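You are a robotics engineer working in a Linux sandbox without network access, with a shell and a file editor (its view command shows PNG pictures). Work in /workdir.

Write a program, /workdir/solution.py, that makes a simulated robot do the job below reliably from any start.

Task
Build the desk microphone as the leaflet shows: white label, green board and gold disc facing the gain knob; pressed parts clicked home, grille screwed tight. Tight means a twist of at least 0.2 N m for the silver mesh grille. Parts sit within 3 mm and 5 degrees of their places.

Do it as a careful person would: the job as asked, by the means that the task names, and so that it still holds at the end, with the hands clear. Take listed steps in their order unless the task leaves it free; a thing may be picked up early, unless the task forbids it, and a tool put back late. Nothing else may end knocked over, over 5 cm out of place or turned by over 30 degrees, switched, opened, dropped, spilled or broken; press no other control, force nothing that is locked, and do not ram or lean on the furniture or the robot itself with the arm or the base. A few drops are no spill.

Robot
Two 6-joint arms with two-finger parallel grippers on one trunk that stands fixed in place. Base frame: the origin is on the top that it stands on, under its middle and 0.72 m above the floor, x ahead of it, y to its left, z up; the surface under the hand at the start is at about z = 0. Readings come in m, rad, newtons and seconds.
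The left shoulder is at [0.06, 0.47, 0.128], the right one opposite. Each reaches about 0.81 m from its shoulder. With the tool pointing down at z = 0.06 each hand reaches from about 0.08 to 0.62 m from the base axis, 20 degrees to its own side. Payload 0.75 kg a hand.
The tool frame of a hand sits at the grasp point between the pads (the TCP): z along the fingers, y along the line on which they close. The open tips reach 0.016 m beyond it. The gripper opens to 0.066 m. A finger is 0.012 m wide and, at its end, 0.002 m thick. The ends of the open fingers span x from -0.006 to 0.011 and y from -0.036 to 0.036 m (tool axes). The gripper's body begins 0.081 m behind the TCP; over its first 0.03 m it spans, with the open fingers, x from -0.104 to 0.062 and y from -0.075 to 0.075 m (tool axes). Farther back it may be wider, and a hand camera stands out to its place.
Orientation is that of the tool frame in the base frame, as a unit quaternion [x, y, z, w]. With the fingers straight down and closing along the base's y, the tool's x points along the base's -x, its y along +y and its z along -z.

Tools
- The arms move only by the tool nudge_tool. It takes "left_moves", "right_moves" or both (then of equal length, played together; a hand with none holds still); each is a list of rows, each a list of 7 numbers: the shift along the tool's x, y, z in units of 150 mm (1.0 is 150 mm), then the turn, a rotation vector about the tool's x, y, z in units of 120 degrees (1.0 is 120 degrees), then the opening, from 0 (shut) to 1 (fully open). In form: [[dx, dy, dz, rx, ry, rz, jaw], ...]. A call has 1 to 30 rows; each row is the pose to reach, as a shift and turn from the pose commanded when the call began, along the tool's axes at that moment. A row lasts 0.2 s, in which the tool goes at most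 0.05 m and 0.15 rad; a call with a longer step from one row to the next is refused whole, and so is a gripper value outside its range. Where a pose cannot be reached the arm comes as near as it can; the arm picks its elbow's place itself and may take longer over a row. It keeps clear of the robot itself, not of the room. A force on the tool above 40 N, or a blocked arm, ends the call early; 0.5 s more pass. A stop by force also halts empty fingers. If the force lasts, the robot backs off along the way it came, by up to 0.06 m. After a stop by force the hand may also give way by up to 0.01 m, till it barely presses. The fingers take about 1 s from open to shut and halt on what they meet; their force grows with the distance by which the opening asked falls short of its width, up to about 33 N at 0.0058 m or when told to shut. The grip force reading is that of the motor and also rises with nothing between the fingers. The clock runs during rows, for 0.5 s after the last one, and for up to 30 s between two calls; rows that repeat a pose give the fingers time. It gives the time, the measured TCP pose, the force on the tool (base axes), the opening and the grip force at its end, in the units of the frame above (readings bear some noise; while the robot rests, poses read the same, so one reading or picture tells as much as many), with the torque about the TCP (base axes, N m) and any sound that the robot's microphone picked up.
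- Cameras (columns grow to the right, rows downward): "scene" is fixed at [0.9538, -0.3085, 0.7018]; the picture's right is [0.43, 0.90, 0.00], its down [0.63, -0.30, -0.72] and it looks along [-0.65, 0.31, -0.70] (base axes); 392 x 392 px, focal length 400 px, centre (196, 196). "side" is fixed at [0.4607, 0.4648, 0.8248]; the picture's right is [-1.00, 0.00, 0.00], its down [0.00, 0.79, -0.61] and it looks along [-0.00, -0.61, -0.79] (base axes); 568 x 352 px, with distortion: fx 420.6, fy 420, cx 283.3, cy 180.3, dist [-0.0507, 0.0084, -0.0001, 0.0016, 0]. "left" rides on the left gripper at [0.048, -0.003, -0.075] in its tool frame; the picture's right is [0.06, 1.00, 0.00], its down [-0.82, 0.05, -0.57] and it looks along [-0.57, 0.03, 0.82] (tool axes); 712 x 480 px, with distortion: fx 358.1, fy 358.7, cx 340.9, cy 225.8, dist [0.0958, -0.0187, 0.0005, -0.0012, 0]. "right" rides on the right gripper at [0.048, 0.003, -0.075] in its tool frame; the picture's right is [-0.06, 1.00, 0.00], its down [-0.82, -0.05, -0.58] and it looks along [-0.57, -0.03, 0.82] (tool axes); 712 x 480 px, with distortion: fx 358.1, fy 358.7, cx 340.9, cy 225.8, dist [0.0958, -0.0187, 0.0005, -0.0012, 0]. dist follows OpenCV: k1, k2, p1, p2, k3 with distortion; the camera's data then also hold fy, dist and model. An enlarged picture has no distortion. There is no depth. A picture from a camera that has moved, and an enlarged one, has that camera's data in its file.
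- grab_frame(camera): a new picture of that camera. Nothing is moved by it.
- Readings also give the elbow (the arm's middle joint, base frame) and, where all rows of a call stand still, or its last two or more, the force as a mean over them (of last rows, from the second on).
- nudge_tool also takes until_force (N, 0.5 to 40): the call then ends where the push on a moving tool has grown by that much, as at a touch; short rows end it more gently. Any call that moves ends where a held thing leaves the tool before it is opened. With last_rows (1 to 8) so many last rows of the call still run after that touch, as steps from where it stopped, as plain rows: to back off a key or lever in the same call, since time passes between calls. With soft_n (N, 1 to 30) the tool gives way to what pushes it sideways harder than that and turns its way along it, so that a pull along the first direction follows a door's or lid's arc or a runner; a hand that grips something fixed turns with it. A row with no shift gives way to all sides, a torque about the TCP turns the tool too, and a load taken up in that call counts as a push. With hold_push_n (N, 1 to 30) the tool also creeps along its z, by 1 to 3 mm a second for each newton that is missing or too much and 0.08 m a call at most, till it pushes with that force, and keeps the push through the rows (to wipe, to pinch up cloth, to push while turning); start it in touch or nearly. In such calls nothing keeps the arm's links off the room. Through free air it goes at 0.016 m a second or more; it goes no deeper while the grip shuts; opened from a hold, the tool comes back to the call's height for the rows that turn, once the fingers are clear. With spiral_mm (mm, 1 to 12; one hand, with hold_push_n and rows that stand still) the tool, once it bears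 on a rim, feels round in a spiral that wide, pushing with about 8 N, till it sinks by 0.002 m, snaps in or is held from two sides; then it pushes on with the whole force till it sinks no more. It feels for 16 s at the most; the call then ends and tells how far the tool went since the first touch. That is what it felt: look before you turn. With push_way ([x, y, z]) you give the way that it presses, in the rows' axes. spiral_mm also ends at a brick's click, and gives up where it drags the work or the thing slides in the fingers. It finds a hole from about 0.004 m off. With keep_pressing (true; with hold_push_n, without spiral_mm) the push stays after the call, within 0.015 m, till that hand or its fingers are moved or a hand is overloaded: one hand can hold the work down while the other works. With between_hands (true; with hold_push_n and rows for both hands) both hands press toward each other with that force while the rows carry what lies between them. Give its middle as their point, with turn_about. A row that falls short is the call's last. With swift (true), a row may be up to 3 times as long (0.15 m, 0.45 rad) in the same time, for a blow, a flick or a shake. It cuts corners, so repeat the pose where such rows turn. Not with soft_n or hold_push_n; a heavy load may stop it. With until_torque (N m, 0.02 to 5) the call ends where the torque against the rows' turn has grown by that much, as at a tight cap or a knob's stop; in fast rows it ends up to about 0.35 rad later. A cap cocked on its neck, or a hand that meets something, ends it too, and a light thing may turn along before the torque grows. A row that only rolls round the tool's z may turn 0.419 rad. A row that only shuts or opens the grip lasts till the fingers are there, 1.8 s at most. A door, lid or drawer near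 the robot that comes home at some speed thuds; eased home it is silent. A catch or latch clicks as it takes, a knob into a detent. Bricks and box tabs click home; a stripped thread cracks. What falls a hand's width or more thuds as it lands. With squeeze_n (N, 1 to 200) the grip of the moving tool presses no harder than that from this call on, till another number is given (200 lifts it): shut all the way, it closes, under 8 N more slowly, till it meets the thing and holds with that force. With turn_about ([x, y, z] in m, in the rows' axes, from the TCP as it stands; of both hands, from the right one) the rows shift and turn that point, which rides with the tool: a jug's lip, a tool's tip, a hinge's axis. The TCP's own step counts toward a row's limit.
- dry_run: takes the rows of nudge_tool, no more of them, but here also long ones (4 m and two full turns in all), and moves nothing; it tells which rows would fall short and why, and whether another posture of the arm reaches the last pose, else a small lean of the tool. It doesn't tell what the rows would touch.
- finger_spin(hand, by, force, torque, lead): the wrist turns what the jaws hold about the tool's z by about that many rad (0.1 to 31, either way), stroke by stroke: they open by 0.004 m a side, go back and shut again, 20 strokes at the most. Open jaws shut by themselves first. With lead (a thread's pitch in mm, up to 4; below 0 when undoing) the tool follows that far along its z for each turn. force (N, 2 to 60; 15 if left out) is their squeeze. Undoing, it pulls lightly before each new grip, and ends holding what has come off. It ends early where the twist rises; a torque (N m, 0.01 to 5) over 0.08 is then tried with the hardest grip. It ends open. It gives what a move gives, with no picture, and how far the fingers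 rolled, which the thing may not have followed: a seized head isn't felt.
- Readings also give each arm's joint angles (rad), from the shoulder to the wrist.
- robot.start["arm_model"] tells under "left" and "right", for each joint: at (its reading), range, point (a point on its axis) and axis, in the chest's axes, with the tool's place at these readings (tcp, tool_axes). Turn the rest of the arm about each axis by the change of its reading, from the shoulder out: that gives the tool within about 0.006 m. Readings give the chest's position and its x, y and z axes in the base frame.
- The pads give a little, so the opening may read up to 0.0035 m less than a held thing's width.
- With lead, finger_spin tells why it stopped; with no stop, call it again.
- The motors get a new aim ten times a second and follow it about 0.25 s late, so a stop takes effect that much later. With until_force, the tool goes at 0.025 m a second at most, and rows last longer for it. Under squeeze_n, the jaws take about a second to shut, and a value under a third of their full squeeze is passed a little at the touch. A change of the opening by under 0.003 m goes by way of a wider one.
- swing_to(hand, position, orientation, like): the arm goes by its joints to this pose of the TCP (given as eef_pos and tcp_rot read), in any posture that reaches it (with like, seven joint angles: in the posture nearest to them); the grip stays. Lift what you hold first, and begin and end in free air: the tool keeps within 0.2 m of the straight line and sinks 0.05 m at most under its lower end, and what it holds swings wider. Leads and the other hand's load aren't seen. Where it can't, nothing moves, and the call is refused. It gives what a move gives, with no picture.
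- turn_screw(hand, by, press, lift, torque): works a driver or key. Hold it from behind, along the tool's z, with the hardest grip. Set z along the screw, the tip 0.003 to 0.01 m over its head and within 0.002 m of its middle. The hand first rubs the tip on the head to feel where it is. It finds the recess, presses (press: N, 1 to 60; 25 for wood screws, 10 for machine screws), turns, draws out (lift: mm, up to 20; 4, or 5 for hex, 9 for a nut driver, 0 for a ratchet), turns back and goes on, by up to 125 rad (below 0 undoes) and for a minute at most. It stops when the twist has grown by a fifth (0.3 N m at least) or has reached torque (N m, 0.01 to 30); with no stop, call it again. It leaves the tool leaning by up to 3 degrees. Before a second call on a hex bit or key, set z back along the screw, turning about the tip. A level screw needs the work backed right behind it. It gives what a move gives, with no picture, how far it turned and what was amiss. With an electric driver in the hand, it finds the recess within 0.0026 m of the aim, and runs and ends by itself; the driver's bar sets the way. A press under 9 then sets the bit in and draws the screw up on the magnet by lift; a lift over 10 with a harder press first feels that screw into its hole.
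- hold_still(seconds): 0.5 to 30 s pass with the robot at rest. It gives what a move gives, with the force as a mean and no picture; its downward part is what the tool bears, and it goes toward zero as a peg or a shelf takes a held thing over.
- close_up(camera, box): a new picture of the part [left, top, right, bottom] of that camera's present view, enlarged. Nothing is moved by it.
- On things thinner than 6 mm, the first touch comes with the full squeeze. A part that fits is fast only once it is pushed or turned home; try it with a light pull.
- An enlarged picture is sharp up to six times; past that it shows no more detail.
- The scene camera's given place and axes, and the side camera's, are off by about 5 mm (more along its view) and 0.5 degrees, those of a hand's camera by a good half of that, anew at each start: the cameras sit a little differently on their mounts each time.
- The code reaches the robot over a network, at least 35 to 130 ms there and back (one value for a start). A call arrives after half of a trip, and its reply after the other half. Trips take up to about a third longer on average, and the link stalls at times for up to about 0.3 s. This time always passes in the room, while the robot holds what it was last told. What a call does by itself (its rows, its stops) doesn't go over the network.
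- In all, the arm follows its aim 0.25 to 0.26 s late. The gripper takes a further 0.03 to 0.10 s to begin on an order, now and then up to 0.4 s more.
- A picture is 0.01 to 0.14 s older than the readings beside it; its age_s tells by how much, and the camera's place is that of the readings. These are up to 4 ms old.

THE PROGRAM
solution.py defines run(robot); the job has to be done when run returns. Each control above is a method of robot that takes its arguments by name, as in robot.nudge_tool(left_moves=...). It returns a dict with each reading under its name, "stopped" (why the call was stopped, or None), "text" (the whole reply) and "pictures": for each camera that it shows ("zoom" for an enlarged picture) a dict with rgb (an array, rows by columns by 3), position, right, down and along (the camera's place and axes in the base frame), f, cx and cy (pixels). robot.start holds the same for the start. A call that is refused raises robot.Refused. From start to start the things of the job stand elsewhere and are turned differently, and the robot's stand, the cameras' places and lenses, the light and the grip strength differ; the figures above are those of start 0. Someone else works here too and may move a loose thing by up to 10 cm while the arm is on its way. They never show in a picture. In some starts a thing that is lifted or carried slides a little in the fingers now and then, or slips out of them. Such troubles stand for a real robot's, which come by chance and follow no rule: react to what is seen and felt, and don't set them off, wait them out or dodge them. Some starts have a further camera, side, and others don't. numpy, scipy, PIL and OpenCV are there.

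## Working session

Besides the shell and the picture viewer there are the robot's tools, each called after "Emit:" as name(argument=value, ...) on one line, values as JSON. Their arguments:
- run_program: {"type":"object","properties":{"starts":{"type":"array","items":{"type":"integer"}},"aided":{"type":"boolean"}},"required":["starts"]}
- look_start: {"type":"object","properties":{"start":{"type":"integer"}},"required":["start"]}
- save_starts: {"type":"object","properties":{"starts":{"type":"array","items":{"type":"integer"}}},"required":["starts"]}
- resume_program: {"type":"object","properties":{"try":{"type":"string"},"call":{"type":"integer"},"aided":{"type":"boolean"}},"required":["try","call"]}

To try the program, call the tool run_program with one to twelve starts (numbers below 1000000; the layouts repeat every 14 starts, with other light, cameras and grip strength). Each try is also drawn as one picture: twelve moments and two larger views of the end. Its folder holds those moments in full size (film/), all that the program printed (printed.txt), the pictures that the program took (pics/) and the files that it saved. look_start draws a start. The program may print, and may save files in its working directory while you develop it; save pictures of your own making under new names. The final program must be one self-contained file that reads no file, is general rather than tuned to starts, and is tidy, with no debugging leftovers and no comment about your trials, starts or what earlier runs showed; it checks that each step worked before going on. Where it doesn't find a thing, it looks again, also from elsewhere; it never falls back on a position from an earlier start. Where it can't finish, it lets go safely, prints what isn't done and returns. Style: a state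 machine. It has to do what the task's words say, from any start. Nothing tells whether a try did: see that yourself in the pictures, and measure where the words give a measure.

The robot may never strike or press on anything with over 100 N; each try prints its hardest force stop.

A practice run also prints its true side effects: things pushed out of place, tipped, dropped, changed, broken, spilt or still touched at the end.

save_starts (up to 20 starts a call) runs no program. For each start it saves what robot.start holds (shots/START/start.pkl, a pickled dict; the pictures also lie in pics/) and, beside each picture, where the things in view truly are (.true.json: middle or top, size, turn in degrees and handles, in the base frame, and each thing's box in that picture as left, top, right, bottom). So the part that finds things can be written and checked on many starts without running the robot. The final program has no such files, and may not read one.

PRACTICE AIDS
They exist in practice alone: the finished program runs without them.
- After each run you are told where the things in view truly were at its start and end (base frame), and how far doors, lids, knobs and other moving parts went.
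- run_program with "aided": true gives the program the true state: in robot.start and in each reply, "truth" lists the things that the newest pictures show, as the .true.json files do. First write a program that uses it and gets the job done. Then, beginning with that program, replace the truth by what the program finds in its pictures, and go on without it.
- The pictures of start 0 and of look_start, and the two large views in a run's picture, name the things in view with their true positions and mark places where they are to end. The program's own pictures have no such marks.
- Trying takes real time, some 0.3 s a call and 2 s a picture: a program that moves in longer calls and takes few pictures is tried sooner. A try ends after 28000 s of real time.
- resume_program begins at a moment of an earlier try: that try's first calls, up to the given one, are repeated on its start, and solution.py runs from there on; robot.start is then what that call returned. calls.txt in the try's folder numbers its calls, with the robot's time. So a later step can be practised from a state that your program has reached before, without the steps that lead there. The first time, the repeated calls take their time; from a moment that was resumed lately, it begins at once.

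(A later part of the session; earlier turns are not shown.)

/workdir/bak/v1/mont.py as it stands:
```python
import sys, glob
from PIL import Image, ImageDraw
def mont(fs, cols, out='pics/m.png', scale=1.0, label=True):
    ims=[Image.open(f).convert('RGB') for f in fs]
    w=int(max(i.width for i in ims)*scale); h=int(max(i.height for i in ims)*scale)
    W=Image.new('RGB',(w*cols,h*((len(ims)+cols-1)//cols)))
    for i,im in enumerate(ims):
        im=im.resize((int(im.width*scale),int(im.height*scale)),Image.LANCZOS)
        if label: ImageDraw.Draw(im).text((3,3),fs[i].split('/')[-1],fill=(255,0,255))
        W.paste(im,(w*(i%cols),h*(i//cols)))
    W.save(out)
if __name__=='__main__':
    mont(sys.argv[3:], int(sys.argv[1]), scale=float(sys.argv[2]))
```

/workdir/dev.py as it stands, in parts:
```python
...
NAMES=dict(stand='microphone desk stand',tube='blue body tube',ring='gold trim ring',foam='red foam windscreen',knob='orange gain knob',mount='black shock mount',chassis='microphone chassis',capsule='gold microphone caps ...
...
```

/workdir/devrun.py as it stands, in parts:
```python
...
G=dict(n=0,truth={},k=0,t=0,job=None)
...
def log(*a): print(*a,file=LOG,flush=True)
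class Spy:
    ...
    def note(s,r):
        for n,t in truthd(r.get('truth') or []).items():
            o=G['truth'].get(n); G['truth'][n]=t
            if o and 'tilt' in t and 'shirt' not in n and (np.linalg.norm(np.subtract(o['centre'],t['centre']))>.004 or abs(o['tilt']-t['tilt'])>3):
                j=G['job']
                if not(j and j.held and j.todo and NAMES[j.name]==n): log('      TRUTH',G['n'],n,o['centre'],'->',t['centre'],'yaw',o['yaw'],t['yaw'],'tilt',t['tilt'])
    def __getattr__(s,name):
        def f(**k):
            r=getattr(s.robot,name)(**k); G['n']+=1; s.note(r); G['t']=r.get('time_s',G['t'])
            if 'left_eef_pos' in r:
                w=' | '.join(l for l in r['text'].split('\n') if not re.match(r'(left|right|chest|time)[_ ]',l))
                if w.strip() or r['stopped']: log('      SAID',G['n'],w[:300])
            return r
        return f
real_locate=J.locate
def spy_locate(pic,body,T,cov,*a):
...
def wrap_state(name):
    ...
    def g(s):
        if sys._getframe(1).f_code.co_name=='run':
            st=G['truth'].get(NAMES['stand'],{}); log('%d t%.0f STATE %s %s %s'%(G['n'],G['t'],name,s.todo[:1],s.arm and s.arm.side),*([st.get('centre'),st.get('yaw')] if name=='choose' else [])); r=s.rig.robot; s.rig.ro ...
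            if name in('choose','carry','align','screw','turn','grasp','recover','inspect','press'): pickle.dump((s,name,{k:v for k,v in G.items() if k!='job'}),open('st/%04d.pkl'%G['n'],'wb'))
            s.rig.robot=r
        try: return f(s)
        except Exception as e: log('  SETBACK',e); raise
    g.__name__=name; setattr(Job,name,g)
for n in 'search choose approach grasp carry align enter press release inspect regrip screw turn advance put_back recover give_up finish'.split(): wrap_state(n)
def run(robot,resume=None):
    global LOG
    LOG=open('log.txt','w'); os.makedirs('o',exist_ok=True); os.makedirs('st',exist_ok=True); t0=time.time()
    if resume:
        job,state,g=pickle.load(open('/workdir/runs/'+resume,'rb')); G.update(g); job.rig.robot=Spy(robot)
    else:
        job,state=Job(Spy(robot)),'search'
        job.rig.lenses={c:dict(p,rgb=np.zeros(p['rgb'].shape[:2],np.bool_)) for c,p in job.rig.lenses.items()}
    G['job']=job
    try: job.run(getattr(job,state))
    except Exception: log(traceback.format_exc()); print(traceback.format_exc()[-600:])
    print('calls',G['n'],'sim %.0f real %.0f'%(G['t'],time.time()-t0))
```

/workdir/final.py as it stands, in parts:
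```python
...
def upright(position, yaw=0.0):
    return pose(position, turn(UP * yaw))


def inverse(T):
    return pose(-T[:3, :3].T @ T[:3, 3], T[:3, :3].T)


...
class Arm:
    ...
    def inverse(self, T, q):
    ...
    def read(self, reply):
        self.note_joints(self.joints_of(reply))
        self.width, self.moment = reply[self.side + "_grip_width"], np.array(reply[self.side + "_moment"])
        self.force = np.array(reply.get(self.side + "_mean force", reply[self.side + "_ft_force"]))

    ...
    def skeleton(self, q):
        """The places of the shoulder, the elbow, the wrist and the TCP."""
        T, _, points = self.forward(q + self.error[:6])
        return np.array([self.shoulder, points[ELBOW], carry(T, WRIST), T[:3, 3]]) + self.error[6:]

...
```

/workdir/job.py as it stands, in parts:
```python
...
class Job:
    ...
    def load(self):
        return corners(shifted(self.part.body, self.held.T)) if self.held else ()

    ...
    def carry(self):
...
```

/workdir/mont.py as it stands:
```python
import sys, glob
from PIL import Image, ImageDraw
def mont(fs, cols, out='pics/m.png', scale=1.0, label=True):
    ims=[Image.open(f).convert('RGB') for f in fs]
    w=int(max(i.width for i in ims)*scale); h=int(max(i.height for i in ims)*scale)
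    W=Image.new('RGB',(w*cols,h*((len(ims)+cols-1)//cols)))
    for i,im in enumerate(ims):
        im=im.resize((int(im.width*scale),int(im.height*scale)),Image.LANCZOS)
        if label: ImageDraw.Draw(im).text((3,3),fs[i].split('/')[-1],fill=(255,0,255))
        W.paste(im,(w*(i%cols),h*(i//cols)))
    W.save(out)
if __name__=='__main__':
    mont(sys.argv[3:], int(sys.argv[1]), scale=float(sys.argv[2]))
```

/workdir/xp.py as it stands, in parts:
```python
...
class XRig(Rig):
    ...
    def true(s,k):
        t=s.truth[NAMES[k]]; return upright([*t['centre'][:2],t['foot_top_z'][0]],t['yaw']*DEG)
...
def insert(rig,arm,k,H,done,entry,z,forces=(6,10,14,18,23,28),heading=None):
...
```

```bash
cd /workdir; head -14 /tmp/mon.txt | cut -c1-30 | tr '\n' ';' ; echo; for s in 20 24; do echo == $s; awk '/STATE screw/{c++} c==1' runs/030_start$s/log.txt | cut -c1-200 | head -40; done; grep -h "SLID\|SETBACK\|TRUTH" runs/030_start{16,18,22,25}/log.txt | cut -c1-160;  grep -h "SLID\|TRUTH" runs/030_start{20,24}/log.txt | cut -c1-160 | head -30
```

```text
17:44:00 0.02 298 025_start0 0;17:46:00 0.07 505 029_start0 0;17:48:01 1.51 1056 030_start16;17:50:01 0.50 1079 030_start16;17:52:01 0.51 1048 030_start16;17:54:01 0.59 1169 030_start16;17:56:01 0.80 1020 030_start16;17:58:01 0.36 1052 030_start16;18:00:01 0.53 1028 030_start16;18:02:01 0.35 1064 030_start16;18:04:01 0.09 1048 030_start16;18:06:01 0.38 1046 030_start16;18:08:01 0.22 652 030_start16 ;18:10:01 0.03 462 030_start16 ;
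== 20
331 t422 STATE screw ['grille'] left
    333 discover s0.61 n685 d -0.1 0.1 -0.7 -0.1 -0.1 -0.0
      SAID 334 the left upper arm leant on something, up to 5 N
    335 follow_up s0.52 n851 d 0.1 0.3 1.3 0.0 0.1 -0.0
      SAID 336 the left upper arm leant on something, up to 5 N
    337 follow_up s0.55 n696 d -0.4 0.4 -0.1 -0.0 0.0 -0.0
    339 follow_up s0.54 n710 d 0.0 -0.1 0.1 0.0 -0.0 0.0
340 t434 STATE turn ['grille'] left
      SAID 345 stopped in row 4 (left hand): the torque grew by the amount asked; the commanded pose is now the measured one
      SAID 362 stopped in row 3 (left hand): the torque grew by the amount asked; the commanded pose is now the measured one
      TRUTH 379 microphone desk stand [0.293, 0.002, 0.037] -> [0.297, 0.022, 0.045] yaw 46.0 64.0 tilt 7
      TRUTH 379 blue body tube [0.294, 0.002, 0.124] -> [0.289, 0.03, 0.131] yaw -164.0 -146.0 tilt 7
      TRUTH 379 gold trim ring [0.293, 0.003, 0.154] -> [0.286, 0.033, 0.161] yaw 33.0 51.0 tilt 7
      TRUTH 379 orange gain knob [0.322, -0.026, 0.032] -> [0.333, 0.004, 0.044] yaw -51.0 -33.0 tilt 7
      TRUTH 379 black shock mount [0.293, 0.002, 0.073] -> [0.294, 0.025, 0.081] yaw 46.0 64.0 tilt 7
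      TRUTH 379 microphone chassis [0.293, 0.002, 0.126] -> [0.289, 0.03, 0.133] yaw 45.0 63.0 tilt 7
      TRUTH 379 gold microphone capsule [0.293, 0.002, 0.187] -> [0.283, 0.035, 0.194] yaw 48.0 66.0 tilt 7
      TRUTH 379 silver mesh grille [0.293, 0.002, 0.191] -> [0.283, 0.036, 0.197] yaw 119.0 129.0 tilt 8
      SAID 379 stopped in row 26 (left hand): the held thing left the tool; the commanded pose is now the measured one
      TRUTH 396 microphone desk stand [0.295, 0.021, 0.046] -> [0.292, 0.016, 0.049] yaw 64.0 64.0 tilt 12
      TRUTH 396 blue body tube [0.283, 0.028, 0.132] -> [0.275, 0.009, 0.135] yaw -146.0 -146.0 tilt 12
      TRUTH 396 gold trim ring [0.278, 0.03, 0.162] -> [0.269, 0.006, 0.164] yaw 51.0 52.0 tilt 12
      TRUTH 396 orange gain knob [0.331, 0.003, 0.047] -> [0.328, -0.002, 0.05] yaw -33.0 -34.0 tilt 12
      TRUTH 396 black shock mount [0.29, 0.024, 0.082] -> [0.285, 0.013, 0.085] yaw 64.0 65.0 tilt 12
      TRUTH 396 microphone chassis [0.283, 0.028, 0.134] -> [0.275, 0.008, 0.137] yaw 63.0 64.0 tilt 12
      TRUTH 396 gold microphone capsule [0.274, 0.033, 0.195] -> [0.262, 0.003, 0.196] yaw 66.0 67.0 tilt 12
      TRUTH 396 silver mesh grille [0.274, 0.033, 0.198] -> [0.262, 0.003, 0.2] yaw 128.0 137.0 tilt 12
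      TRUTH 397 microphone desk stand [0.292, 0.016, 0.049] -> [0.294, 0.017, 0.046] yaw 64.0 64.0 tilt 8
      TRUTH 397 blue body tube [0.275, 0.009, 0.135] -> [0.282, 0.013, 0.132] yaw -146.0 -146.0 tilt 9
      TRUTH 397 gold trim ring [0.269, 0.006, 0.164] -> [0.277, 0.011, 0.162] yaw 52.0 51.0 tilt 9
      TRUTH 397 orange gain knob [0.328, -0.002, 0.05] -> [0.331, -0.001, 0.045] yaw -34.0 -34.0 tilt 9
      TRUTH 397 black shock mount [0.285, 0.013, 0.085] -> [0.289, 0.015, 0.082] yaw 65.0 64.0 tilt 9
      TRUTH 397 microphone chassis [0.275, 0.008, 0.137] -> [0.282, 0.012, 0.134] yaw 64.0 63.0 tilt 9
      TRUTH 397 gold microphone capsule [0.262, 0.003, 0.196] -> [0.273, 0.009, 0.195] yaw 67.0 66.0 tilt 9
      TRUTH 397 silver mesh grille [0.262, 0.003, 0.2] -> [0.272, 0.009, 0.198] yaw 137.0 136.0 tilt 9
      TRUTH 398 microphone desk stand [0.294, 0.017, 0.046] -> [0.289, 0.022, 0.052] yaw 64.0 67.0 tilt 15
      TRUTH 398 blue body tube [0.282, 0.013, 0.132] -> [0.267, 0.023, 0.136] yaw -146.0 -143.0 tilt 15
      TRUTH 398 gold trim ring [0.277, 0.011, 0.162] -> [0.259, 0.024, 0.165] yaw 51.0 54.0 tilt 15
      TRUTH 398 orange gain knob [0.331, -0.001, 0.045] -> [0.326, 0.005, 0.056] yaw -34.0 -32.0 tilt 15
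      TRUTH 398 black shock mount [0.289, 0.015, 0.082] -> [0.28, 0.022, 0.087] yaw 64.0 67.0 tilt 15
== 24
389 t497 STATE screw ['grille'] left
    391 discover s0.62 n673 d 0.1 0.4 -0.6 -0.0 -0.0 0.0
    393 follow_up s0.55 n837 d -0.5 0.6 1.6 0.1 -0.1 0.0
    395 follow_up s0.58 n711 d -0.2 -0.0 0.0 -0.0 0.0 -0.0
    402 follow_up s0.58 n704 d -0.1 -0.1 -0.0 0.0 0.0 0.0
403 t514 STATE turn ['grille'] left
  SETBACK the mesh grille doesn't get tight
486 t805 STATE recover ['grille'] left
489 t810 STATE choose ['grille'] left [0.294, 0.009, 0.037] 44.0
489 t810 STATE inspect ['grille'] left
    492 discover s0.67 n484 d -1.3 1.5 0.1 -0.1 0.0 -0.0
    493 sight_on_stand s0.68 n218 d -0.2 0.3 0.5 0.0 -0.0 0.0
    493 sight_on_stand s0.69 n346 d 0.2 -1.3 -0.9 -0.3 -0.2 0.0
      TRUTH 169 gold trim ring [0.31, 0.089, 0.012] -> [0.369, 0.101, 0.012] yaw 135.0 134.0 tilt 0
  SETBACK the camera has lost the trim ring
  SETBACK the trim ring has shifted
      TRUTH 129 blue body tube [0.18, -0.22, 0.032] -> [0.271, -0.21, 0.032] yaw 44.0 45.0 tilt 0
      TRUTH 379 microphone desk stand [0.293, 0.002, 0.037] -> [0.297, 0.022, 0.045] yaw 46.0 64.0 tilt 7
      TRUTH 379 blue body tube [0.294, 0.002, 0.124] -> [0.289, 0.03, 0.131] yaw -164.0 -146.0 tilt 7
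      TRUTH 379 gold trim ring [0.293, 0.003, 0.154] -> [0.286, 0.033, 0.161] yaw 33.0 51.0 tilt 7
      TRUTH 379 orange gain knob [0.322, -0.026, 0.032] -> [0.333, 0.004, 0.044] yaw -51.0 -33.0 tilt 7
      TRUTH 379 black shock mount [0.293, 0.002, 0.073] -> [0.294, 0.025, 0.081] yaw 46.0 64.0 tilt 7
      TRUTH 379 microphone chassis [0.293, 0.002, 0.126] -> [0.289, 0.03, 0.133] yaw 45.0 63.0 tilt 7
      TRUTH 379 gold microphone capsule [0.293, 0.002, 0.187] -> [0.283, 0.035, 0.194] yaw 48.0 66.0 tilt 7
      TRUTH 379 silver mesh grille [0.293, 0.002, 0.191] -> [0.283, 0.036, 0.197] yaw 119.0 129.0 tilt 8
      TRUTH 396 microphone desk stand [0.295, 0.021, 0.046] -> [0.292, 0.016, 0.049] yaw 64.0 64.0 tilt 12
      TRUTH 396 blue body tube [0.283, 0.028, 0.132] -> [0.275, 0.009, 0.135] yaw -146.0 -146.0 tilt 12
      TRUTH 396 gold trim ring [0.278, 0.03, 0.162] -> [0.269, 0.006, 0.164] yaw 51.0 52.0 tilt 12
      TRUTH 396 orange gain knob [0.331, 0.003, 0.047] -> [0.328, -0.002, 0.05] yaw -33.0 -34.0 tilt 12
      TRUTH 396 black shock mount [0.29, 0.024, 0.082] -> [0.285, 0.013, 0.085] yaw 64.0 65.0 tilt 12
      TRUTH 396 microphone chassis [0.283, 0.028, 0.134] -> [0.275, 0.008, 0.137] yaw 63.0 64.0 tilt 12
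      TRUTH 396 gold microphone capsule [0.274, 0.033, 0.195] -> [0.262, 0.003, 0.196] yaw 66.0 67.0 tilt 12
      TRUTH 396 silver mesh grille [0.274, 0.033, 0.198] -> [0.262, 0.003, 0.2] yaw 128.0 137.0 tilt 12
      TRUTH 397 microphone desk stand [0.292, 0.016, 0.049] -> [0.294, 0.017, 0.046] yaw 64.0 64.0 tilt 8
      TRUTH 397 blue body tube [0.275, 0.009, 0.135] -> [0.282, 0.013, 0.132] yaw -146.0 -146.0 tilt 9
      TRUTH 397 gold trim ring [0.269, 0.006, 0.164] -> [0.277, 0.011, 0.162] yaw 52.0 51.0 tilt 9
      TRUTH 397 orange gain knob [0.328, -0.002, 0.05] -> [0.331, -0.001, 0.045] yaw -34.0 -34.0 tilt 9
      TRUTH 397 black shock mount [0.285, 0.013, 0.085] -> [0.289, 0.015, 0.082] yaw 65.0 64.0 tilt 9
      TRUTH 397 microphone chassis [0.275, 0.008, 0.137] -> [0.282, 0.012, 0.134] yaw 64.0 63.0 tilt 9
      TRUTH 397 gold microphone capsule [0.262, 0.003, 0.196] -> [0.273, 0.009, 0.195] yaw 67.0 66.0 tilt 9
      TRUTH 397 silver mesh grille [0.262, 0.003, 0.2] -> [0.272, 0.009, 0.198] yaw 137.0 136.0 tilt 9
      TRUTH 398 microphone desk stand [0.294, 0.017, 0.046] -> [0.289, 0.022, 0.052] yaw 64.0 67.0 tilt 15
      TRUTH 398 blue body tube [0.282, 0.013, 0.132] -> [0.267, 0.023, 0.136] yaw -146.0 -143.0 tilt 15
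      TRUTH 398 gold trim ring [0.277, 0.011, 0.162] -> [0.259, 0.024, 0.165] yaw 51.0 54.0 tilt 15
      TRUTH 398 orange gain knob [0.331, -0.001, 0.045] -> [0.326, 0.005, 0.056] yaw -34.0 -32.0 tilt 15
      TRUTH 398 black shock mount [0.289, 0.015, 0.082] -> [0.28, 0.022, 0.087] yaw 64.0 67.0 tilt 15
```

```bash
cd /workdir && python3 - <<'EOF'
d=open('devrun.py').read()
d=d.replace("""            return r
        return f
""","""            if G.get('trace') and 'left_eef_pos' in r and G['job'].arm:
                a=G['job'].arm; sd=a.side; t=G['truth']; g=t.get(NAMES['grille'],{}); st=t.get(NAMES['stand'],{})
                log('   #%d rows %d'%(G['n'],len(k.get(sd+'_moves',()))),(np.array(r[sd+'_eef_pos'])*1e3).round(1),'q',np.degrees(np.array(r[sd+'_joint angles'])[a.used]).round(1),'F',r[sd+'_ft_force'],'M',r[sd+'_moment'],'w%.1f'%(r[sd+'_grip_width']*1e3),'g',g.get('centre'),g.get('yaw'),g.get('tilt'),'s',st.get('yaw'),st.get('tilt'))
            if G['n']>=G.get('until',1e9): raise KeyError('enough')
            return r
        return f
""")
d=d.replace("def run(robot,resume=None):","def run(robot,resume=None,**opt):").replace("    G['job']=job\n","    G['job']=job; G.update(opt)\n")
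d=d.replace("        try: return f(s)\n","        G['trace']=name in('turn','screw','tighten')\n        try: return f(s)\n")
d=d.replace("and 'shirt' not in n and","and 'shirt' not in n and not G.get('trace') and")
open('devrun.py','w').write(d)
EOF
cat > solution.py <<'EOF'
import sys; sys.path.insert(0,'/workdir')
import devrun
def run(robot): devrun.run(robot,'030_start20/st/0340.pkl',until=380)
EOF
sed -n 338,382p runs/030_start20/calls.txt | awk '{printf "%s:%s ",$1,$2}'
```

```text
338:432.3 339:432.3 340:434.5 341:435.5 342:436.9 343:440.6 344:442.2 345:443.4 346:444.6 347:445.8 348:447.0 349:448.1 350:449.3 351:450.5 352:451.6 353:452.8 354:454.0 355:455.1 356:456.3 357:457.5 358:458.6 359:459.8 360:461.0 361:462.1 362:463.3 363:464.5 364:465.7 365:466.8 366:468.0 367:469.2 368:470.3 369:471.5 370:472.7 371:473.8 372:475.0 373:476.2 374:477.3 375:478.5 376:479.7 377:480.8 378:482.0 379:488.5 380:489.6 381:490.8 382:491.9 
```

Emit:
resume_program(try="030_start20", call=340, aided=true)

```text
start 20: the program ran to its end; ended at 489 s after 40 calls; force stops 0; side effects: dm grille is still touched; picture: runs/031_start20/film.png
truly, at the start (base frame, m): microphone desk stand middle [0.293, 0.001, 0.037], turned 44.0 degrees; blue body tube middle [0.18, -0.22, 0.032], turned 44.0 degrees; gold trim ring middle [0.449, 0.041, 0.012], turned 44.0 degrees; red foam windscreen middle [0.518, 0.107, 0.036], turned 44.0 degrees; orange gain knob middle [0.255, -0.147, 0.014], turned 44.0 degrees; black shock mount middle [0.179, -0.082, 0.023], turned 44.0 degrees; microphone chassis middle [0.11, -0.148, 0.056], turned 44.0 degrees; gold microphone capsule middle [0.38, 0.113, 0.027], turned 44.0 degrees; silver mesh grille middle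 [0.448, 0.179, 0.036], turned 44.0 degrees; leaflet middle [0.165, 0.273, 0.133], turned 38.0 degrees; microphone kit board middle [0.321, -0.028, 0.004], turned 44.0 degrees; folded purple t-shirt middle [0.502, 0.461, 0.031], turned 46.0 degrees; folded purple t-shirt middle [0.503, 0.453, 0.01], turned 44.0 degrees
truly, at the end (base frame, m): microphone desk stand middle [0.301, 0.027, 0.045], turned 71.0 degrees; blue body tube middle [0.29, 0.034, 0.132], turned -138.0 degrees; gold trim ring middle [0.287, 0.036, 0.161], turned 59.0 degrees; red foam windscreen middle [0.518, 0.107, 0.036], turned 44.0 degrees; orange gain knob middle [0.339, 0.013, 0.045], turned -26.0 degrees; black shock mount middle [0.296, 0.029, 0.081], turned 71.0 degrees; microphone chassis middle [0.29, 0.033, 0.134], turned 70.0 degrees; gold microphone capsule middle [0.283, 0.038, 0.194], turned 73.0 degrees; silver mesh grille middle [0.283, 0.038, 0.197], turned 126.0 degrees; microphone kit board middle [0.321, -0.027, 0.004], turned 44.0 degrees; leaflet middle [0.165, 0.273, 0.133], turned 38.0 degrees
The twist reads -0.03 N m.
The twist reads -0.01 N m.
s)], **options)
           ~~~~~~~~~^^^^^^^^^^^^^^^^^^^^^^^^^^^^^^^^^^^^^^^^^^^^^^^^^^^^^^^^^^^^^^^^^^^^^^^^^^
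  File "/workdir/arm.py", line 230, in send
    if self.rig.call("nudge_tool", **{self.side + "_moves": rows}, **options)["stopped"]:
       ~~~~~~~~~~~~~^^^^^^^^^^^^^^^^^^^^^^^^^^^^^^^^^^^^^^^^^^^^^^^^^^^^^^^^^
  File "/workdir/arm.py", line 343, in call
    reply = getattr(self.robot, name)(**arguments)
  File "/workdir/devrun.py", line 29, in f
    if G['n']>=G.get('until',1e9): raise KeyError('enough')
                                   ^^^^^^^^^^^^^^^^^^^^^^^^
KeyError: 'enough'

calls 380 sim 489 real 103
```

Emit:
look_start(start=15)

```text
time_s: 0.0
left_eef_pos: [0.3112, 0.1661, 0.2582]
left_tcp_rot: [0.002, 1.0, 0.008, -0.008]
left_ft_force: [0.5, -0.4, 0.7]
left_moment: [0.0, 0.03, 0.02]
left_grip_width: 0.066
left_grasp_force: 0.1
left_joint angles: [0.88, 0.141, 0.0, 1.29, 0.003, 1.731, 0.874]
left_elbow: [0.1251, 0.392, 0.4169]
right_eef_pos: [0.3961, -0.4692, 0.252]
right_tcp_rot: [0.0, 1.0, -0.001, -0.008]
right_ft_force: [-0.8, 0.5, 0.1]
right_moment: [-0.01, -0.02, -0.01]
right_grip_width: 0.066
right_grasp_force: 0.0
right_joint angles: [0.003, -0.065, 0.0, 1.567, -0.002, 1.655, 0.002]
right_elbow: [0.1, -0.4698, 0.431]
chest position: [0.0001, 0.0, 0.1278]
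chest axes: [[1.0, 0.0, 0.0], [0.0, 1.0, 0.0], [0.0, 0.0, 1.0]]
pictures: runs/032_start15/pics/000_scene.png, runs/032_start15/pics/000_right.png, runs/032_start15/pics/000_left.png, runs/032_start15/pics/000_side.png
```

```bash
cd /workdir; grep "#" runs/031_start20/log.txt | cut -c1-190 | sed -n '1,9p;20,24p;36,40p'
```

```text
   #341 rows 2 [289.9   0.2 196.1] q [62.7 35.2 44.   3.1 99.  -0.5] F [7.3, -12.4, 10.3] M [0.42, 0.05, 0.0] w45.8 g [0.294, 0.001, 0.191] 114.0 0 s 44.0 0
   #342 rows 3 [289.2   0.  196. ] q [62.7 35.2 44.   3.3 98.9 -0.5] F [-3.0, 4.8, -1.8] M [-0.13, -0.2, -0.01] w65.8 g [0.293, 0.001, 0.191] 114.0 0 s 44.0 0
   #343 rows 16 [288.6   1.5 193.3] q [  62.7   35.2   44.5    3.3   99.  -119.7] F [-0.8, 2.2, -1.5] M [-0.04, -0.02, 0.05] w65.8 g [0.293, 0.001, 0.191] 114.0 0 s 44.0 0
   #344 rows 3 [288.7   0.4 194.1] q [  62.8   35.2   44.3    3.2   98.8 -120. ] F [5.6, -12.3, 7.1] M [0.68, 0.05, 0.01] w45.8 g [0.293, 0.002, 0.191] 114.0 0 s 44.0 0
   #345 rows 30 [287.7   0.1 194.2] q [  62.9   35.2   44.4    3.2   98.8 -116.2] F [1.6, -3.6, 2.8] M [0.05, 0.12, 0.03] w45.8 g [0.293, 0.002, 0.191] 115.0 0 s 44.0 0
   #346 rows 3 [287.8   0.  194.1] q [  62.9   35.3   44.1    3.2   99.  -116. ] F [-7.6, 13.1, 0.3] M [-0.36, -0.14, -0.08] w45.8 g [0.294, 0.001, 0.191] 115.0 0 s 44.0 0
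   #347 rows 3 [287.9  -0.2 194.1] q [  62.9   35.6   43.7    3.2   99.4 -114.9] F [-8.2, 13.6, -0.7] M [-0.48, -0.19, -0.03] w45.8 g [0.294, 0.001, 0.191] 116.0 0 s 44.0 0
   #348 rows 3 [287.9  -0.3 194.1] q [  62.9   35.6   43.6    3.2   99.4 -114.2] F [-3.2, 4.9, 0.4] M [-0.34, -0.15, -0.03] w45.8 g [0.294, 0.001, 0.191] 117.0 0 s 44.0 0
   #349 rows 3 [287.9  -0.3 194.1] q [  62.9   35.6   43.6    3.2   99.4 -113.4] F [-2.3, 4.0, -0.3] M [-0.35, -0.13, -0.05] w45.8 g [0.294, 0.001, 0.191] 117.0 0 s 44.0 0
   #360 rows 3 [287.4  -0.5 193.3] q [  63.    35.4   44.     3.1   99.1 -103.7] F [-3.1, 6.7, -0.1] M [-0.19, -0.17, -0.3] w45.5 g [0.294, 0.002, 0.191] 118.0 0 s 44.0 0
   #361 rows 3 [287.2  -0.5 193.3] q [  63.    35.4   44.     3.1   99.1 -103.4] F [-3.1, 6.8, -0.5] M [-0.28, -0.13, -0.44] w45.5 g [0.293, 0.002, 0.191] 118.0 0 s 45.0 0
   #362 rows 30 [285.7  -1.2 193.5] q [ 63.2  35.5  43.8   3.1  99.3 -98.8] F [5.0, -9.1, 6.7] M [0.19, 0.23, 0.04] w45.5 g [0.294, 0.002, 0.191] 117.0 0 s 45.0 0
   #363 rows 3 [285.8  -1.2 193.4] q [ 63.2  35.5  43.9   3.1  99.2 -98.8] F [4.5, -11.4, 11.6] M [0.45, 0.23, -0.06] w45.5 g [0.294, 0.002, 0.191] 117.0 0 s 45.0 0
   #364 rows 3 [285.8  -1.1 193.4] q [ 63.2  35.4  44.1   3.1  99.1 -97.8] F [-7.3, 12.0, -0.1] M [-0.4, -0.19, -0.01] w45.5 g [0.294, 0.002, 0.191] 118.0 0 s 45.0 0
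   #376 rows 3 [284.9  -2.  193.2] q [ 63.4  35.5  43.9   3.   99.1 -89.4] F [1.3, -4.6, 4.5] M [0.17, 0.11, -0.61] w45.8 g [0.294, 0.002, 0.191] 119.0 0 s 46.0 0
   #377 rows 3 [284.5  -2.2 193.2] q [ 63.4  35.5  43.9   3.   99.1 -88.2] F [1.1, -3.7, 3.8] M [0.14, 0.1, -0.63] w45.8 g [0.294, 0.003, 0.191] 119.0 0 s 46.0 0
   #378 rows 3 [284.5  -2.3 193.2] q [ 63.4  35.5  43.9   3.   99.1 -86.9] F [1.4, -3.1, 2.9] M [0.12, 0.08, -0.6] w45.8 g [0.294, 0.003, 0.191] 120.0 0 s 46.0 0
   #379 rows 30 [306.3   7.1 193.2] q [61.  35.5 44.   2.5 98.5  9.8] F [0.4, 1.2, -3.2] M [0.16, 0.27, -0.06] w0.0 g [0.288, 0.04, 0.197] 130.0 7 s 71.0 7
   #380 rows 3 [299.3   4.5 194.1] q [61.8 35.5 43.8  2.5 99.  10.5] F [0.0, 5.8, -2.8] M [-0.07, 0.02, -0.05] w0.0 g [0.283, 0.038, 0.197] 127.0 8 s 71.0 8
```

View /workdir/runs/032_start15/pics/000_scene.png

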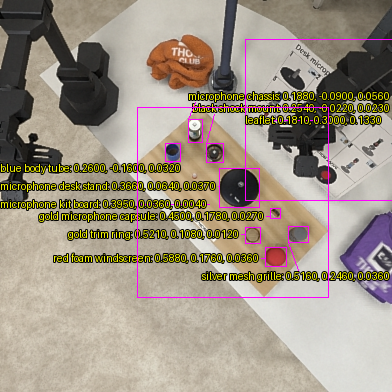

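Emit:
save_starts(starts=[15,17,21,23,29,31,35,37])

```text
shots/15: start.pkl, pics/000_scene.true.json, pics/000_right.true.json, pics/000_left.true.json, pics/000_side.true.json
shots/17: start.pkl, pics/000_scene.true.json, pics/000_right.true.json, pics/000_left.true.json, pics/000_side.true.json
shots/21: start.pkl, pics/000_scene.true.json, pics/000_right.true.json, pics/000_left.true.json, pics/000_side.true.json
shots/23: start.pkl, pics/000_scene.true.json, pics/000_right.true.json, pics/000_left.true.json, pics/000_side.true.json
start 29: the simulator could not run this start; take another
start 31: the simulator could not run this start; take another
start 35: the simulator could not run this start; take another
shots/37: start.pkl, pics/000_scene.true.json, pics/000_right.true.json, pics/000_left.true.json, pics/000_side.true.json
```

```bash
cd /workdir; cat > t27.py <<'EOF'
import json,glob,pickle,numpy as np
for d in sorted(glob.glob('shots/*'),key=lambda d:int(d[6:])):
    T={}
    for f in glob.glob(d+'/pics/*.true.json'):
        for t in json.load(open(f))['things']: T[t['name']]=t
    s=pickle.load(open(d+'/start.pkl','rb')); st=T['microphone desk stand']; c=np.array(st['centre'][:2]); lf=T.get('leaflet',{})
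    sh=[np.array(s['arm_model'][k]['point'][1][:2]) for k in('left','right')]
    print(d[6:],int(d[6:])%14,'stand',c,st['yaw'],'dL %.3f dR %.3f'%tuple(np.linalg.norm(c-x) for x in sh),'leaf',lf.get('centre'),lf.get('yaw'),'cam',np.round(s['pictures']['scene']['position'],2),'side' in s['pictures'],sh[0].round(2),len(T))
EOF
python3 t27.py; python3 mont.py 5 0.65 shots/{15,17,21,23,37}/pics/000_scene.png; python3 -c "
import json
print(json.load(open('shots/0/pics/000_scene.true.json'))['things'][-2:])"
```

```text
0 0 stand [ 0.36  -0.074] 136.0 dL 0.621 dR 0.497 leaf [0.2, -0.284, 0.133] 129.0 cam [ 0.95 -0.31  0.7 ] True [0.06 0.47] 11
2 2 stand [ 0.361 -0.073] 135.0 dL 0.621 dR 0.498 leaf [0.218, -0.3, 0.133] 138.0 cam [0.62 0.2  0.92] True [0.06 0.47] 12
4 4 stand [ 0.374 -0.082] 137.0 dL 0.635 dR 0.499 leaf [0.247, -0.323, 0.133] 138.0 cam [ 0.26 -0.    0.98] True [0.06 0.47] 11
5 5 stand [ 0.352 -0.055] 134.0 dL 0.601 dR 0.507 leaf [0.199, -0.311, 0.133] 147.0 cam [0.57 0.01 0.95] True [0.06 0.47] 12
6 6 stand [0.293 0.001] 44.0 dL 0.524 dR 0.525 leaf [0.165, 0.273, 0.133] 38.0 cam [ 0.68 -0.06  0.97] True [0.06 0.47] 12
8 8 stand [ 0.364 -0.072] 134.0 dL 0.621 dR 0.501 leaf [0.166, -0.277, 0.133] 149.0 cam [ 0.27 -0.01  0.98] True [0.06 0.47] 12
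10 10 stand [0.295 0.008] 44.0 dL 0.518 dR 0.533 leaf [0.165, 0.26, 0.133] 36.0 cam [ 0.67 -0.15  1.27] True [0.06 0.47] 12
11 11 stand [ 0.351 -0.066] 135.0 dL 0.610 dR 0.498 leaf [0.23, -0.315, 0.133] 138.0 cam [ 0.57 -0.19  0.96] True [0.06 0.47] 11
12 12 stand [ 0.369 -0.064] 134.0 dL 0.617 dR 0.510 leaf [0.147, -0.26, 0.133] 137.0 cam [ 0.4  -0.14  0.98] True [0.06 0.47] 12
13 13 stand [ 0.274 -0.014] 48.0 dL 0.529 dR 0.504 leaf [0.154, 0.234, 0.133] 47.0 cam [ 0.48 -0.4   0.97] True [0.06 0.47] 12
15 1 stand [0.366 0.064] 46.0 dL 0.508 dR 0.615 leaf [0.181, 0.3, 0.133] 46.0 cam [ 0.62 -0.07  1.04] True [0.06 0.47] 11
17 3 stand [ 0.368 -0.073] 132.0 dL 0.624 dR 0.502 leaf [0.166, -0.277, 0.133] 144.0 cam [ 0.43 -0.26  0.95] True [0.06 0.47] 11
21 7 stand [ 0.374 -0.068] 134.0 dL 0.623 dR 0.510 leaf [0.187, -0.265, 0.133] 138.0 cam [ 0.42 -0.26  0.93] True [0.06 0.47] 11
23 9 stand [0.298 0.011] 45.0 dL 0.517 dR 0.537 leaf [0.171, 0.262, 0.133] 32.0 cam [ 0.16 -0.17  0.94] True [0.06 0.47] 12
37 9 stand [0.298 0.011] 45.0 dL 0.517 dR 0.537 leaf [0.164, 0.267, 0.133] 34.0 cam [ 0.14 -0.25  0.92] True [0.06 0.47] 12
[{'name': 'leaflet', 'centre': [0.2, -0.284, 0.133], 'size': [0.42, 0.193, 0.265], 'yaw': 129.0, 'tilt': 0, 'foot_top_z': [0.0, 0.265], 'box': [0, 68, 155, 285]}, {'name': 'microphone kit board', 'centre': [0.388, -0.045, 0.004], 'size': [0.6, 0.3, 0.007], 'yaw': 136.0, 'tilt': 0, 'foot_top_z': [0.0, 0.007], 'box': [75, 139, 285, 367]}]
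```

View /workdir/pics/m.png

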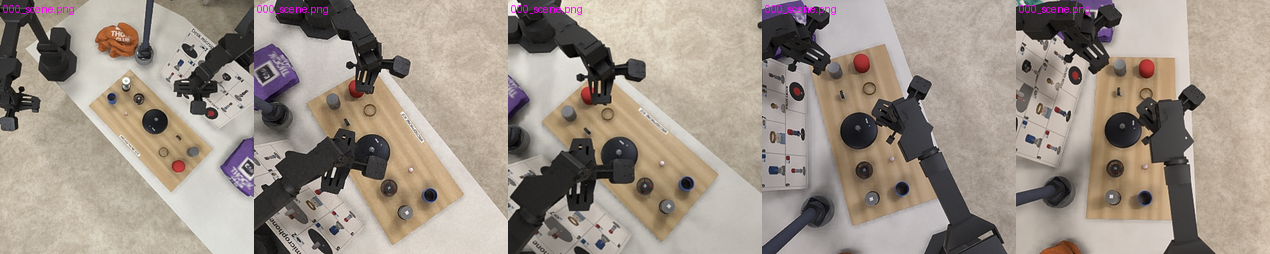

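```bash
cd /workdir && grep -c leant runs/0{29,30}*/log.txt | tr '\n' ' '; grep -h leant runs/030_start2[04]/log.txt | cut -c1-100 | head; cat > t28.py <<'EOF'
import sys,glob,pickle,devrun
from job import *
def clear(arm,q,lf):
    L=upright([*lf['centre'][:2],0],lf['yaw']*DEG); sk=carry(inverse(L),arm.skeleton(q)); out=[]
    for a,b in zip(sk[:2],sk[1:3]):
        P=np.linspace(a,b,80); E=np.c_[np.clip(P[:,0],-.21,.21),np.full(80,.0965),np.full(80,.265)]
        d=np.linalg.norm(P-E,axis=1); out.append((d.min()*1e3,d.argmin()/79))
    return out
if __name__=='__main__':
  for run in sys.argv[1:]:
    rows=[]
    for f in sorted(glob.glob('runs/%s/st/*.pkl'%run)):
        j,s,g=pickle.load(open(f,'rb'))
        if j.arm and int(f[-8:-4])<420 and j.todo:
            c=clear(j.arm,j.arm.q,g['truth']['leaflet']); rows.append((round(c[0][0]),round(c[0][1],2),round(c[1][0]),j.todo[0],s,j.arm.side,f[-8:-4]))
    print(run,sorted(rows)[:4], 'fore',min(r[2] for r in rows))
EOF
python3 t28.py 029_start0 029_start13 030_start{16,18,20,22,24,25}
```

```text
runs/029_start0/log.txt:0 runs/029_start13/log.txt:0 runs/030_start16/log.txt:0 runs/030_start18/log.txt:0 runs/030_start20/log.txt:2 runs/030_start22/log.txt:0 runs/030_start24/log.txt:0 runs/030_start25/log.txt:0       SAID 334 the left upper arm leant on something, up to 5 N
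      SAID 336 the left upper arm leant on something, up to 5 N
029_start0 [(10, np.float64(0.61), 120, 'knob', 'grasp', 'right', '0035'), (11, np.float64(0.62), 117, 'tube', 'carry', 'right', '0182'), (17, np.float64(0.61), 122, 'mount', 'choose', 'right', '0069'), (20, np.float64(0.61), 122, 'knob', 'carry', 'right', '0048')] fore 104
029_start13 [(22, np.float64(0.63), 114, 'grille', 'carry', 'left', '0323'), (34, np.float64(0.63), 117, 'grille', 'grasp', 'left', '0308'), (56, np.float64(0.62), 126, 'capsule', 'press', 'left', '0297'), (59, np.float64(0.62), 129, 'capsule', 'align', 'left', '0288')] fore 114
030_start16 [(4, np.float64(0.65), 109, 'mount', 'choose', 'right', '0059'), (4, np.float64(0.66), 100, 'tube', 'carry', 'right', '0157'), (10, np.float64(0.65), 110, 'knob', 'carry', 'right', '0040'), (12, np.float64(0.63), 112, 'grille', 'turn', 'right', '0330')] fore 100
030_start18 [(2, np.float64(0.67), 98, 'tube', 'carry', 'right', '0140'), (7, np.float64(0.65), 108, 'knob', 'carry', 'right', '0045'), (12, np.float64(0.63), 111, 'ring', 'grasp', 'right', '0171'), (13, np.float64(0.68), 92, 'foam', 'carry', 'right', '0384')] fore 92
030_start20 [(3, np.float64(0.59), 122, 'grille', 'inspect', 'left', '0404'), (4, np.float64(0.62), 108, 'grille', 'carry', 'left', '0305'), (4, np.float64(0.65), 101, 'grille', 'grasp', 'left', '0291'), (16, np.float64(0.59), 124, 'grille', 'recover', 'left', '0401')] fore 101
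030_start22 [(1, np.float64(0.61), 119, 'grille', 'carry', 'right', '0320'), (1, np.float64(0.62), 111, 'mount', 'choose', 'right', '0092'), (7, np.float64(0.61), 122, 'grille', 'turn', 'right', '0364'), (7, np.float64(0.66), 94, 'tube', 'carry', 'right', '0183')] fore 94
030_start24 [(0, np.float64(0.63), 112, 'grille', 'turn', 'left', '0403'), (17, np.float64(0.65), 105, 'mount', 'carry', 'left', '0131'), (23, np.float64(0.62), 117, 'grille', 'carry', 'left', '0360'), (30, np.float64(0.63), 117, 'capsule', 'inspect', 'left', '0344')] fore 105
030_start25 [(5, np.float64(0.63), 112, 'mount', 'choose', 'right', '0062'), (6, np.float64(0.65), 104, 'tube', 'carry', 'right', '0138'), (9, np.float64(0.63), 113, 'knob', 'carry', 'right', '0042'), (12, np.float64(0.63), 114, 'grille', 'turn', 'right', '0298')] fore 104
```

```bash
cd /workdir && sed -i 's/out.append((d.min()\*1e3,d.argmin()\/79))/k=d.argmin(); out.append((d.min()*1e3*np.sign(P[k,2]-.265),float(k\/79)))/' t28.py && sed -i 's/,j.arm.side,f\[-8:-4\])/,j.arm.side[0],f[-8:-4],round(np.degrees(j.arm.q[1])))/' t28.py && python3 t28.py 029_start0 029_start13 030_start{16,18,20,22,24,25}; python3 - <<'EOF'
import pickle,sys
sys.path.insert(0,'/workdir')
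import devrun
from job import *
j,s,g=pickle.load(open('runs/030_start20/st/0340.pkl','rb')); a=j.arm
print(a.skeleton(a.q),a.points,a.axes,np.degrees(a.home),np.degrees(a.limits)); print(j.rig.arms['right'].axes)
EOF
```

```text
029_start0 [(-147, 0.38, 225, 'mount', 'choose', 'r', '0098', -24), (-144, 0.38, 224, 'grille', 'inspect', 'r', '0356', -24), (-144, 0.38, 224, 'grille', 'inspect', 'r', '0410', -24), (-144, 0.38, 225, 'grille', 'inspect', 'r', '0392', -24)] fore -519
029_start13 [(-645, 0.0, 443, 'chassis', 'grasp', 'r', '0136', -27), (-642, 0.19, 410, 'chassis', 'carry', 'r', '0146', -18), (22, 0.63, 114, 'grille', 'carry', 'l', '0323', 28), (34, 0.63, 117, 'grille', 'grasp', 'l', '0308', 25)] fore -488
030_start16 [(-21, 0.63, 114, 'knob', 'press', 'r', '0049', 41), (-19, 0.63, 113, 'knob', 'align', 'r', '0045', 40), (-18, 0.63, 113, 'knob', 'inspect', 'r', '0056', 39), (-10, 0.65, 110, 'knob', 'carry', 'r', '0040', 37)] fore -544
030_start18 [(-23, 0.63, 112, 'ring', 'carry', 'r', '0183', 41), (-22, 0.63, 112, 'knob', 'press', 'r', '0055', 41), (-20, 0.63, 111, 'knob', 'align', 'r', '0050', 40), (-20, 0.65, 106, 'mount', 'choose', 'r', '0063', 41)] fore 92
030_start20 [(-711, 0.04, 480, 'chassis', 'grasp', 'r', '0097', -22), (-702, 0.38, 448, 'chassis', 'carry', 'r', '0108', -13), (-18, 0.59, 125, 'grille', 'turn', 'l', '0340', 35), (-16, 0.59, 124, 'grille', 'recover', 'l', '0401', 35)] fore -520
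030_start22 [(-19, 0.61, 119, 'knob', 'align', 'r', '0061', 37), (-19, 0.61, 119, 'knob', 'press', 'r', '0084', 38), (-16, 0.61, 118, 'knob', 'align', 'r', '0047', 37), (-14, 0.61, 117, 'knob', 'inspect', 'r', '0089', 36)] fore -584
030_start24 [(-703, 0.2, 452, 'chassis', 'grasp', 'r', '0161', -18), (0, 0.63, 112, 'grille', 'turn', 'l', '0403', 34), (17, 0.65, 105, 'mount', 'carry', 'l', '0131', 30), (23, 0.62, 117, 'grille', 'carry', 'l', '0360', 27)] fore -495
030_start25 [(-18, 0.62, 116, 'knob', 'press', 'r', '0054', 39), (-15, 0.63, 115, 'knob', 'align', 'r', '0048', 38), (-13, 0.63, 115, 'knob', 'inspect', 'r', '0059', 37), (-9, 0.63, 113, 'knob', 'carry', 'r', '0042', 36)] fore -551
[[0.063 0.465 0.128]
 [0.164 0.266 0.337]
 [0.298 0.004 0.396]
 [0.297 0.002 0.196]] [[0.06  0.47  0.08 ]
 [0.06  0.47  0.128]
 [0.152 0.352 0.395]
 [0.272 0.198 0.436]
 [0.332 0.121 0.457]
 [0.331 0.122 0.352]] [[ 0.     0.    -1.   ]
 [ 0.789  0.614  0.   ]
 [ 0.789  0.614  0.   ]
 [-0.601  0.772 -0.208]
 [ 0.789  0.614  0.002]
 [ 0.008 -0.014  1.   ]] [ 52.13  18.    60.03  -0.13 102.87  52.07] [[-175.  175.]
 [-104.   70.]
 [   2.  178.]
 [-175.  175.]
 [-105.  126.]
 [-175.  175.]]
[[ 0.     0.     1.   ]
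 [-0.002  1.     0.   ]
 [-0.002  1.     0.   ]
 [ 0.998  0.002  0.067]
 [-0.001  1.    -0.003]
 [-0.013 -0.003 -1.   ]]
```

```bash
cd /workdir && ls runs/031_start20/film runs/030_start22/film | head -40; python3 mont.py 2 1.1 shots/6/pics/000_side.png shots/0/pics/000_side.png shots/15/pics/000_side.png shots/23/pics/000_side.png
```

```text
runs/030_start22/film:
00_0s.png
01_22s.png
02_63s.png
03_86s.png
04_110s.png
05_157s.png
06_196s.png
07_277s.png
08_348s.png
09_432s.png
10_598s.png
11_654s.png

runs/031_start20/film:
00_0s.png
01_22s.png
02_47s.png
03_71s.png
04_93s.png
05_123s.png
06_158s.png
07_206s.png
08_258s.png
09_322s.png
10_400s.png
11_489s.png
```

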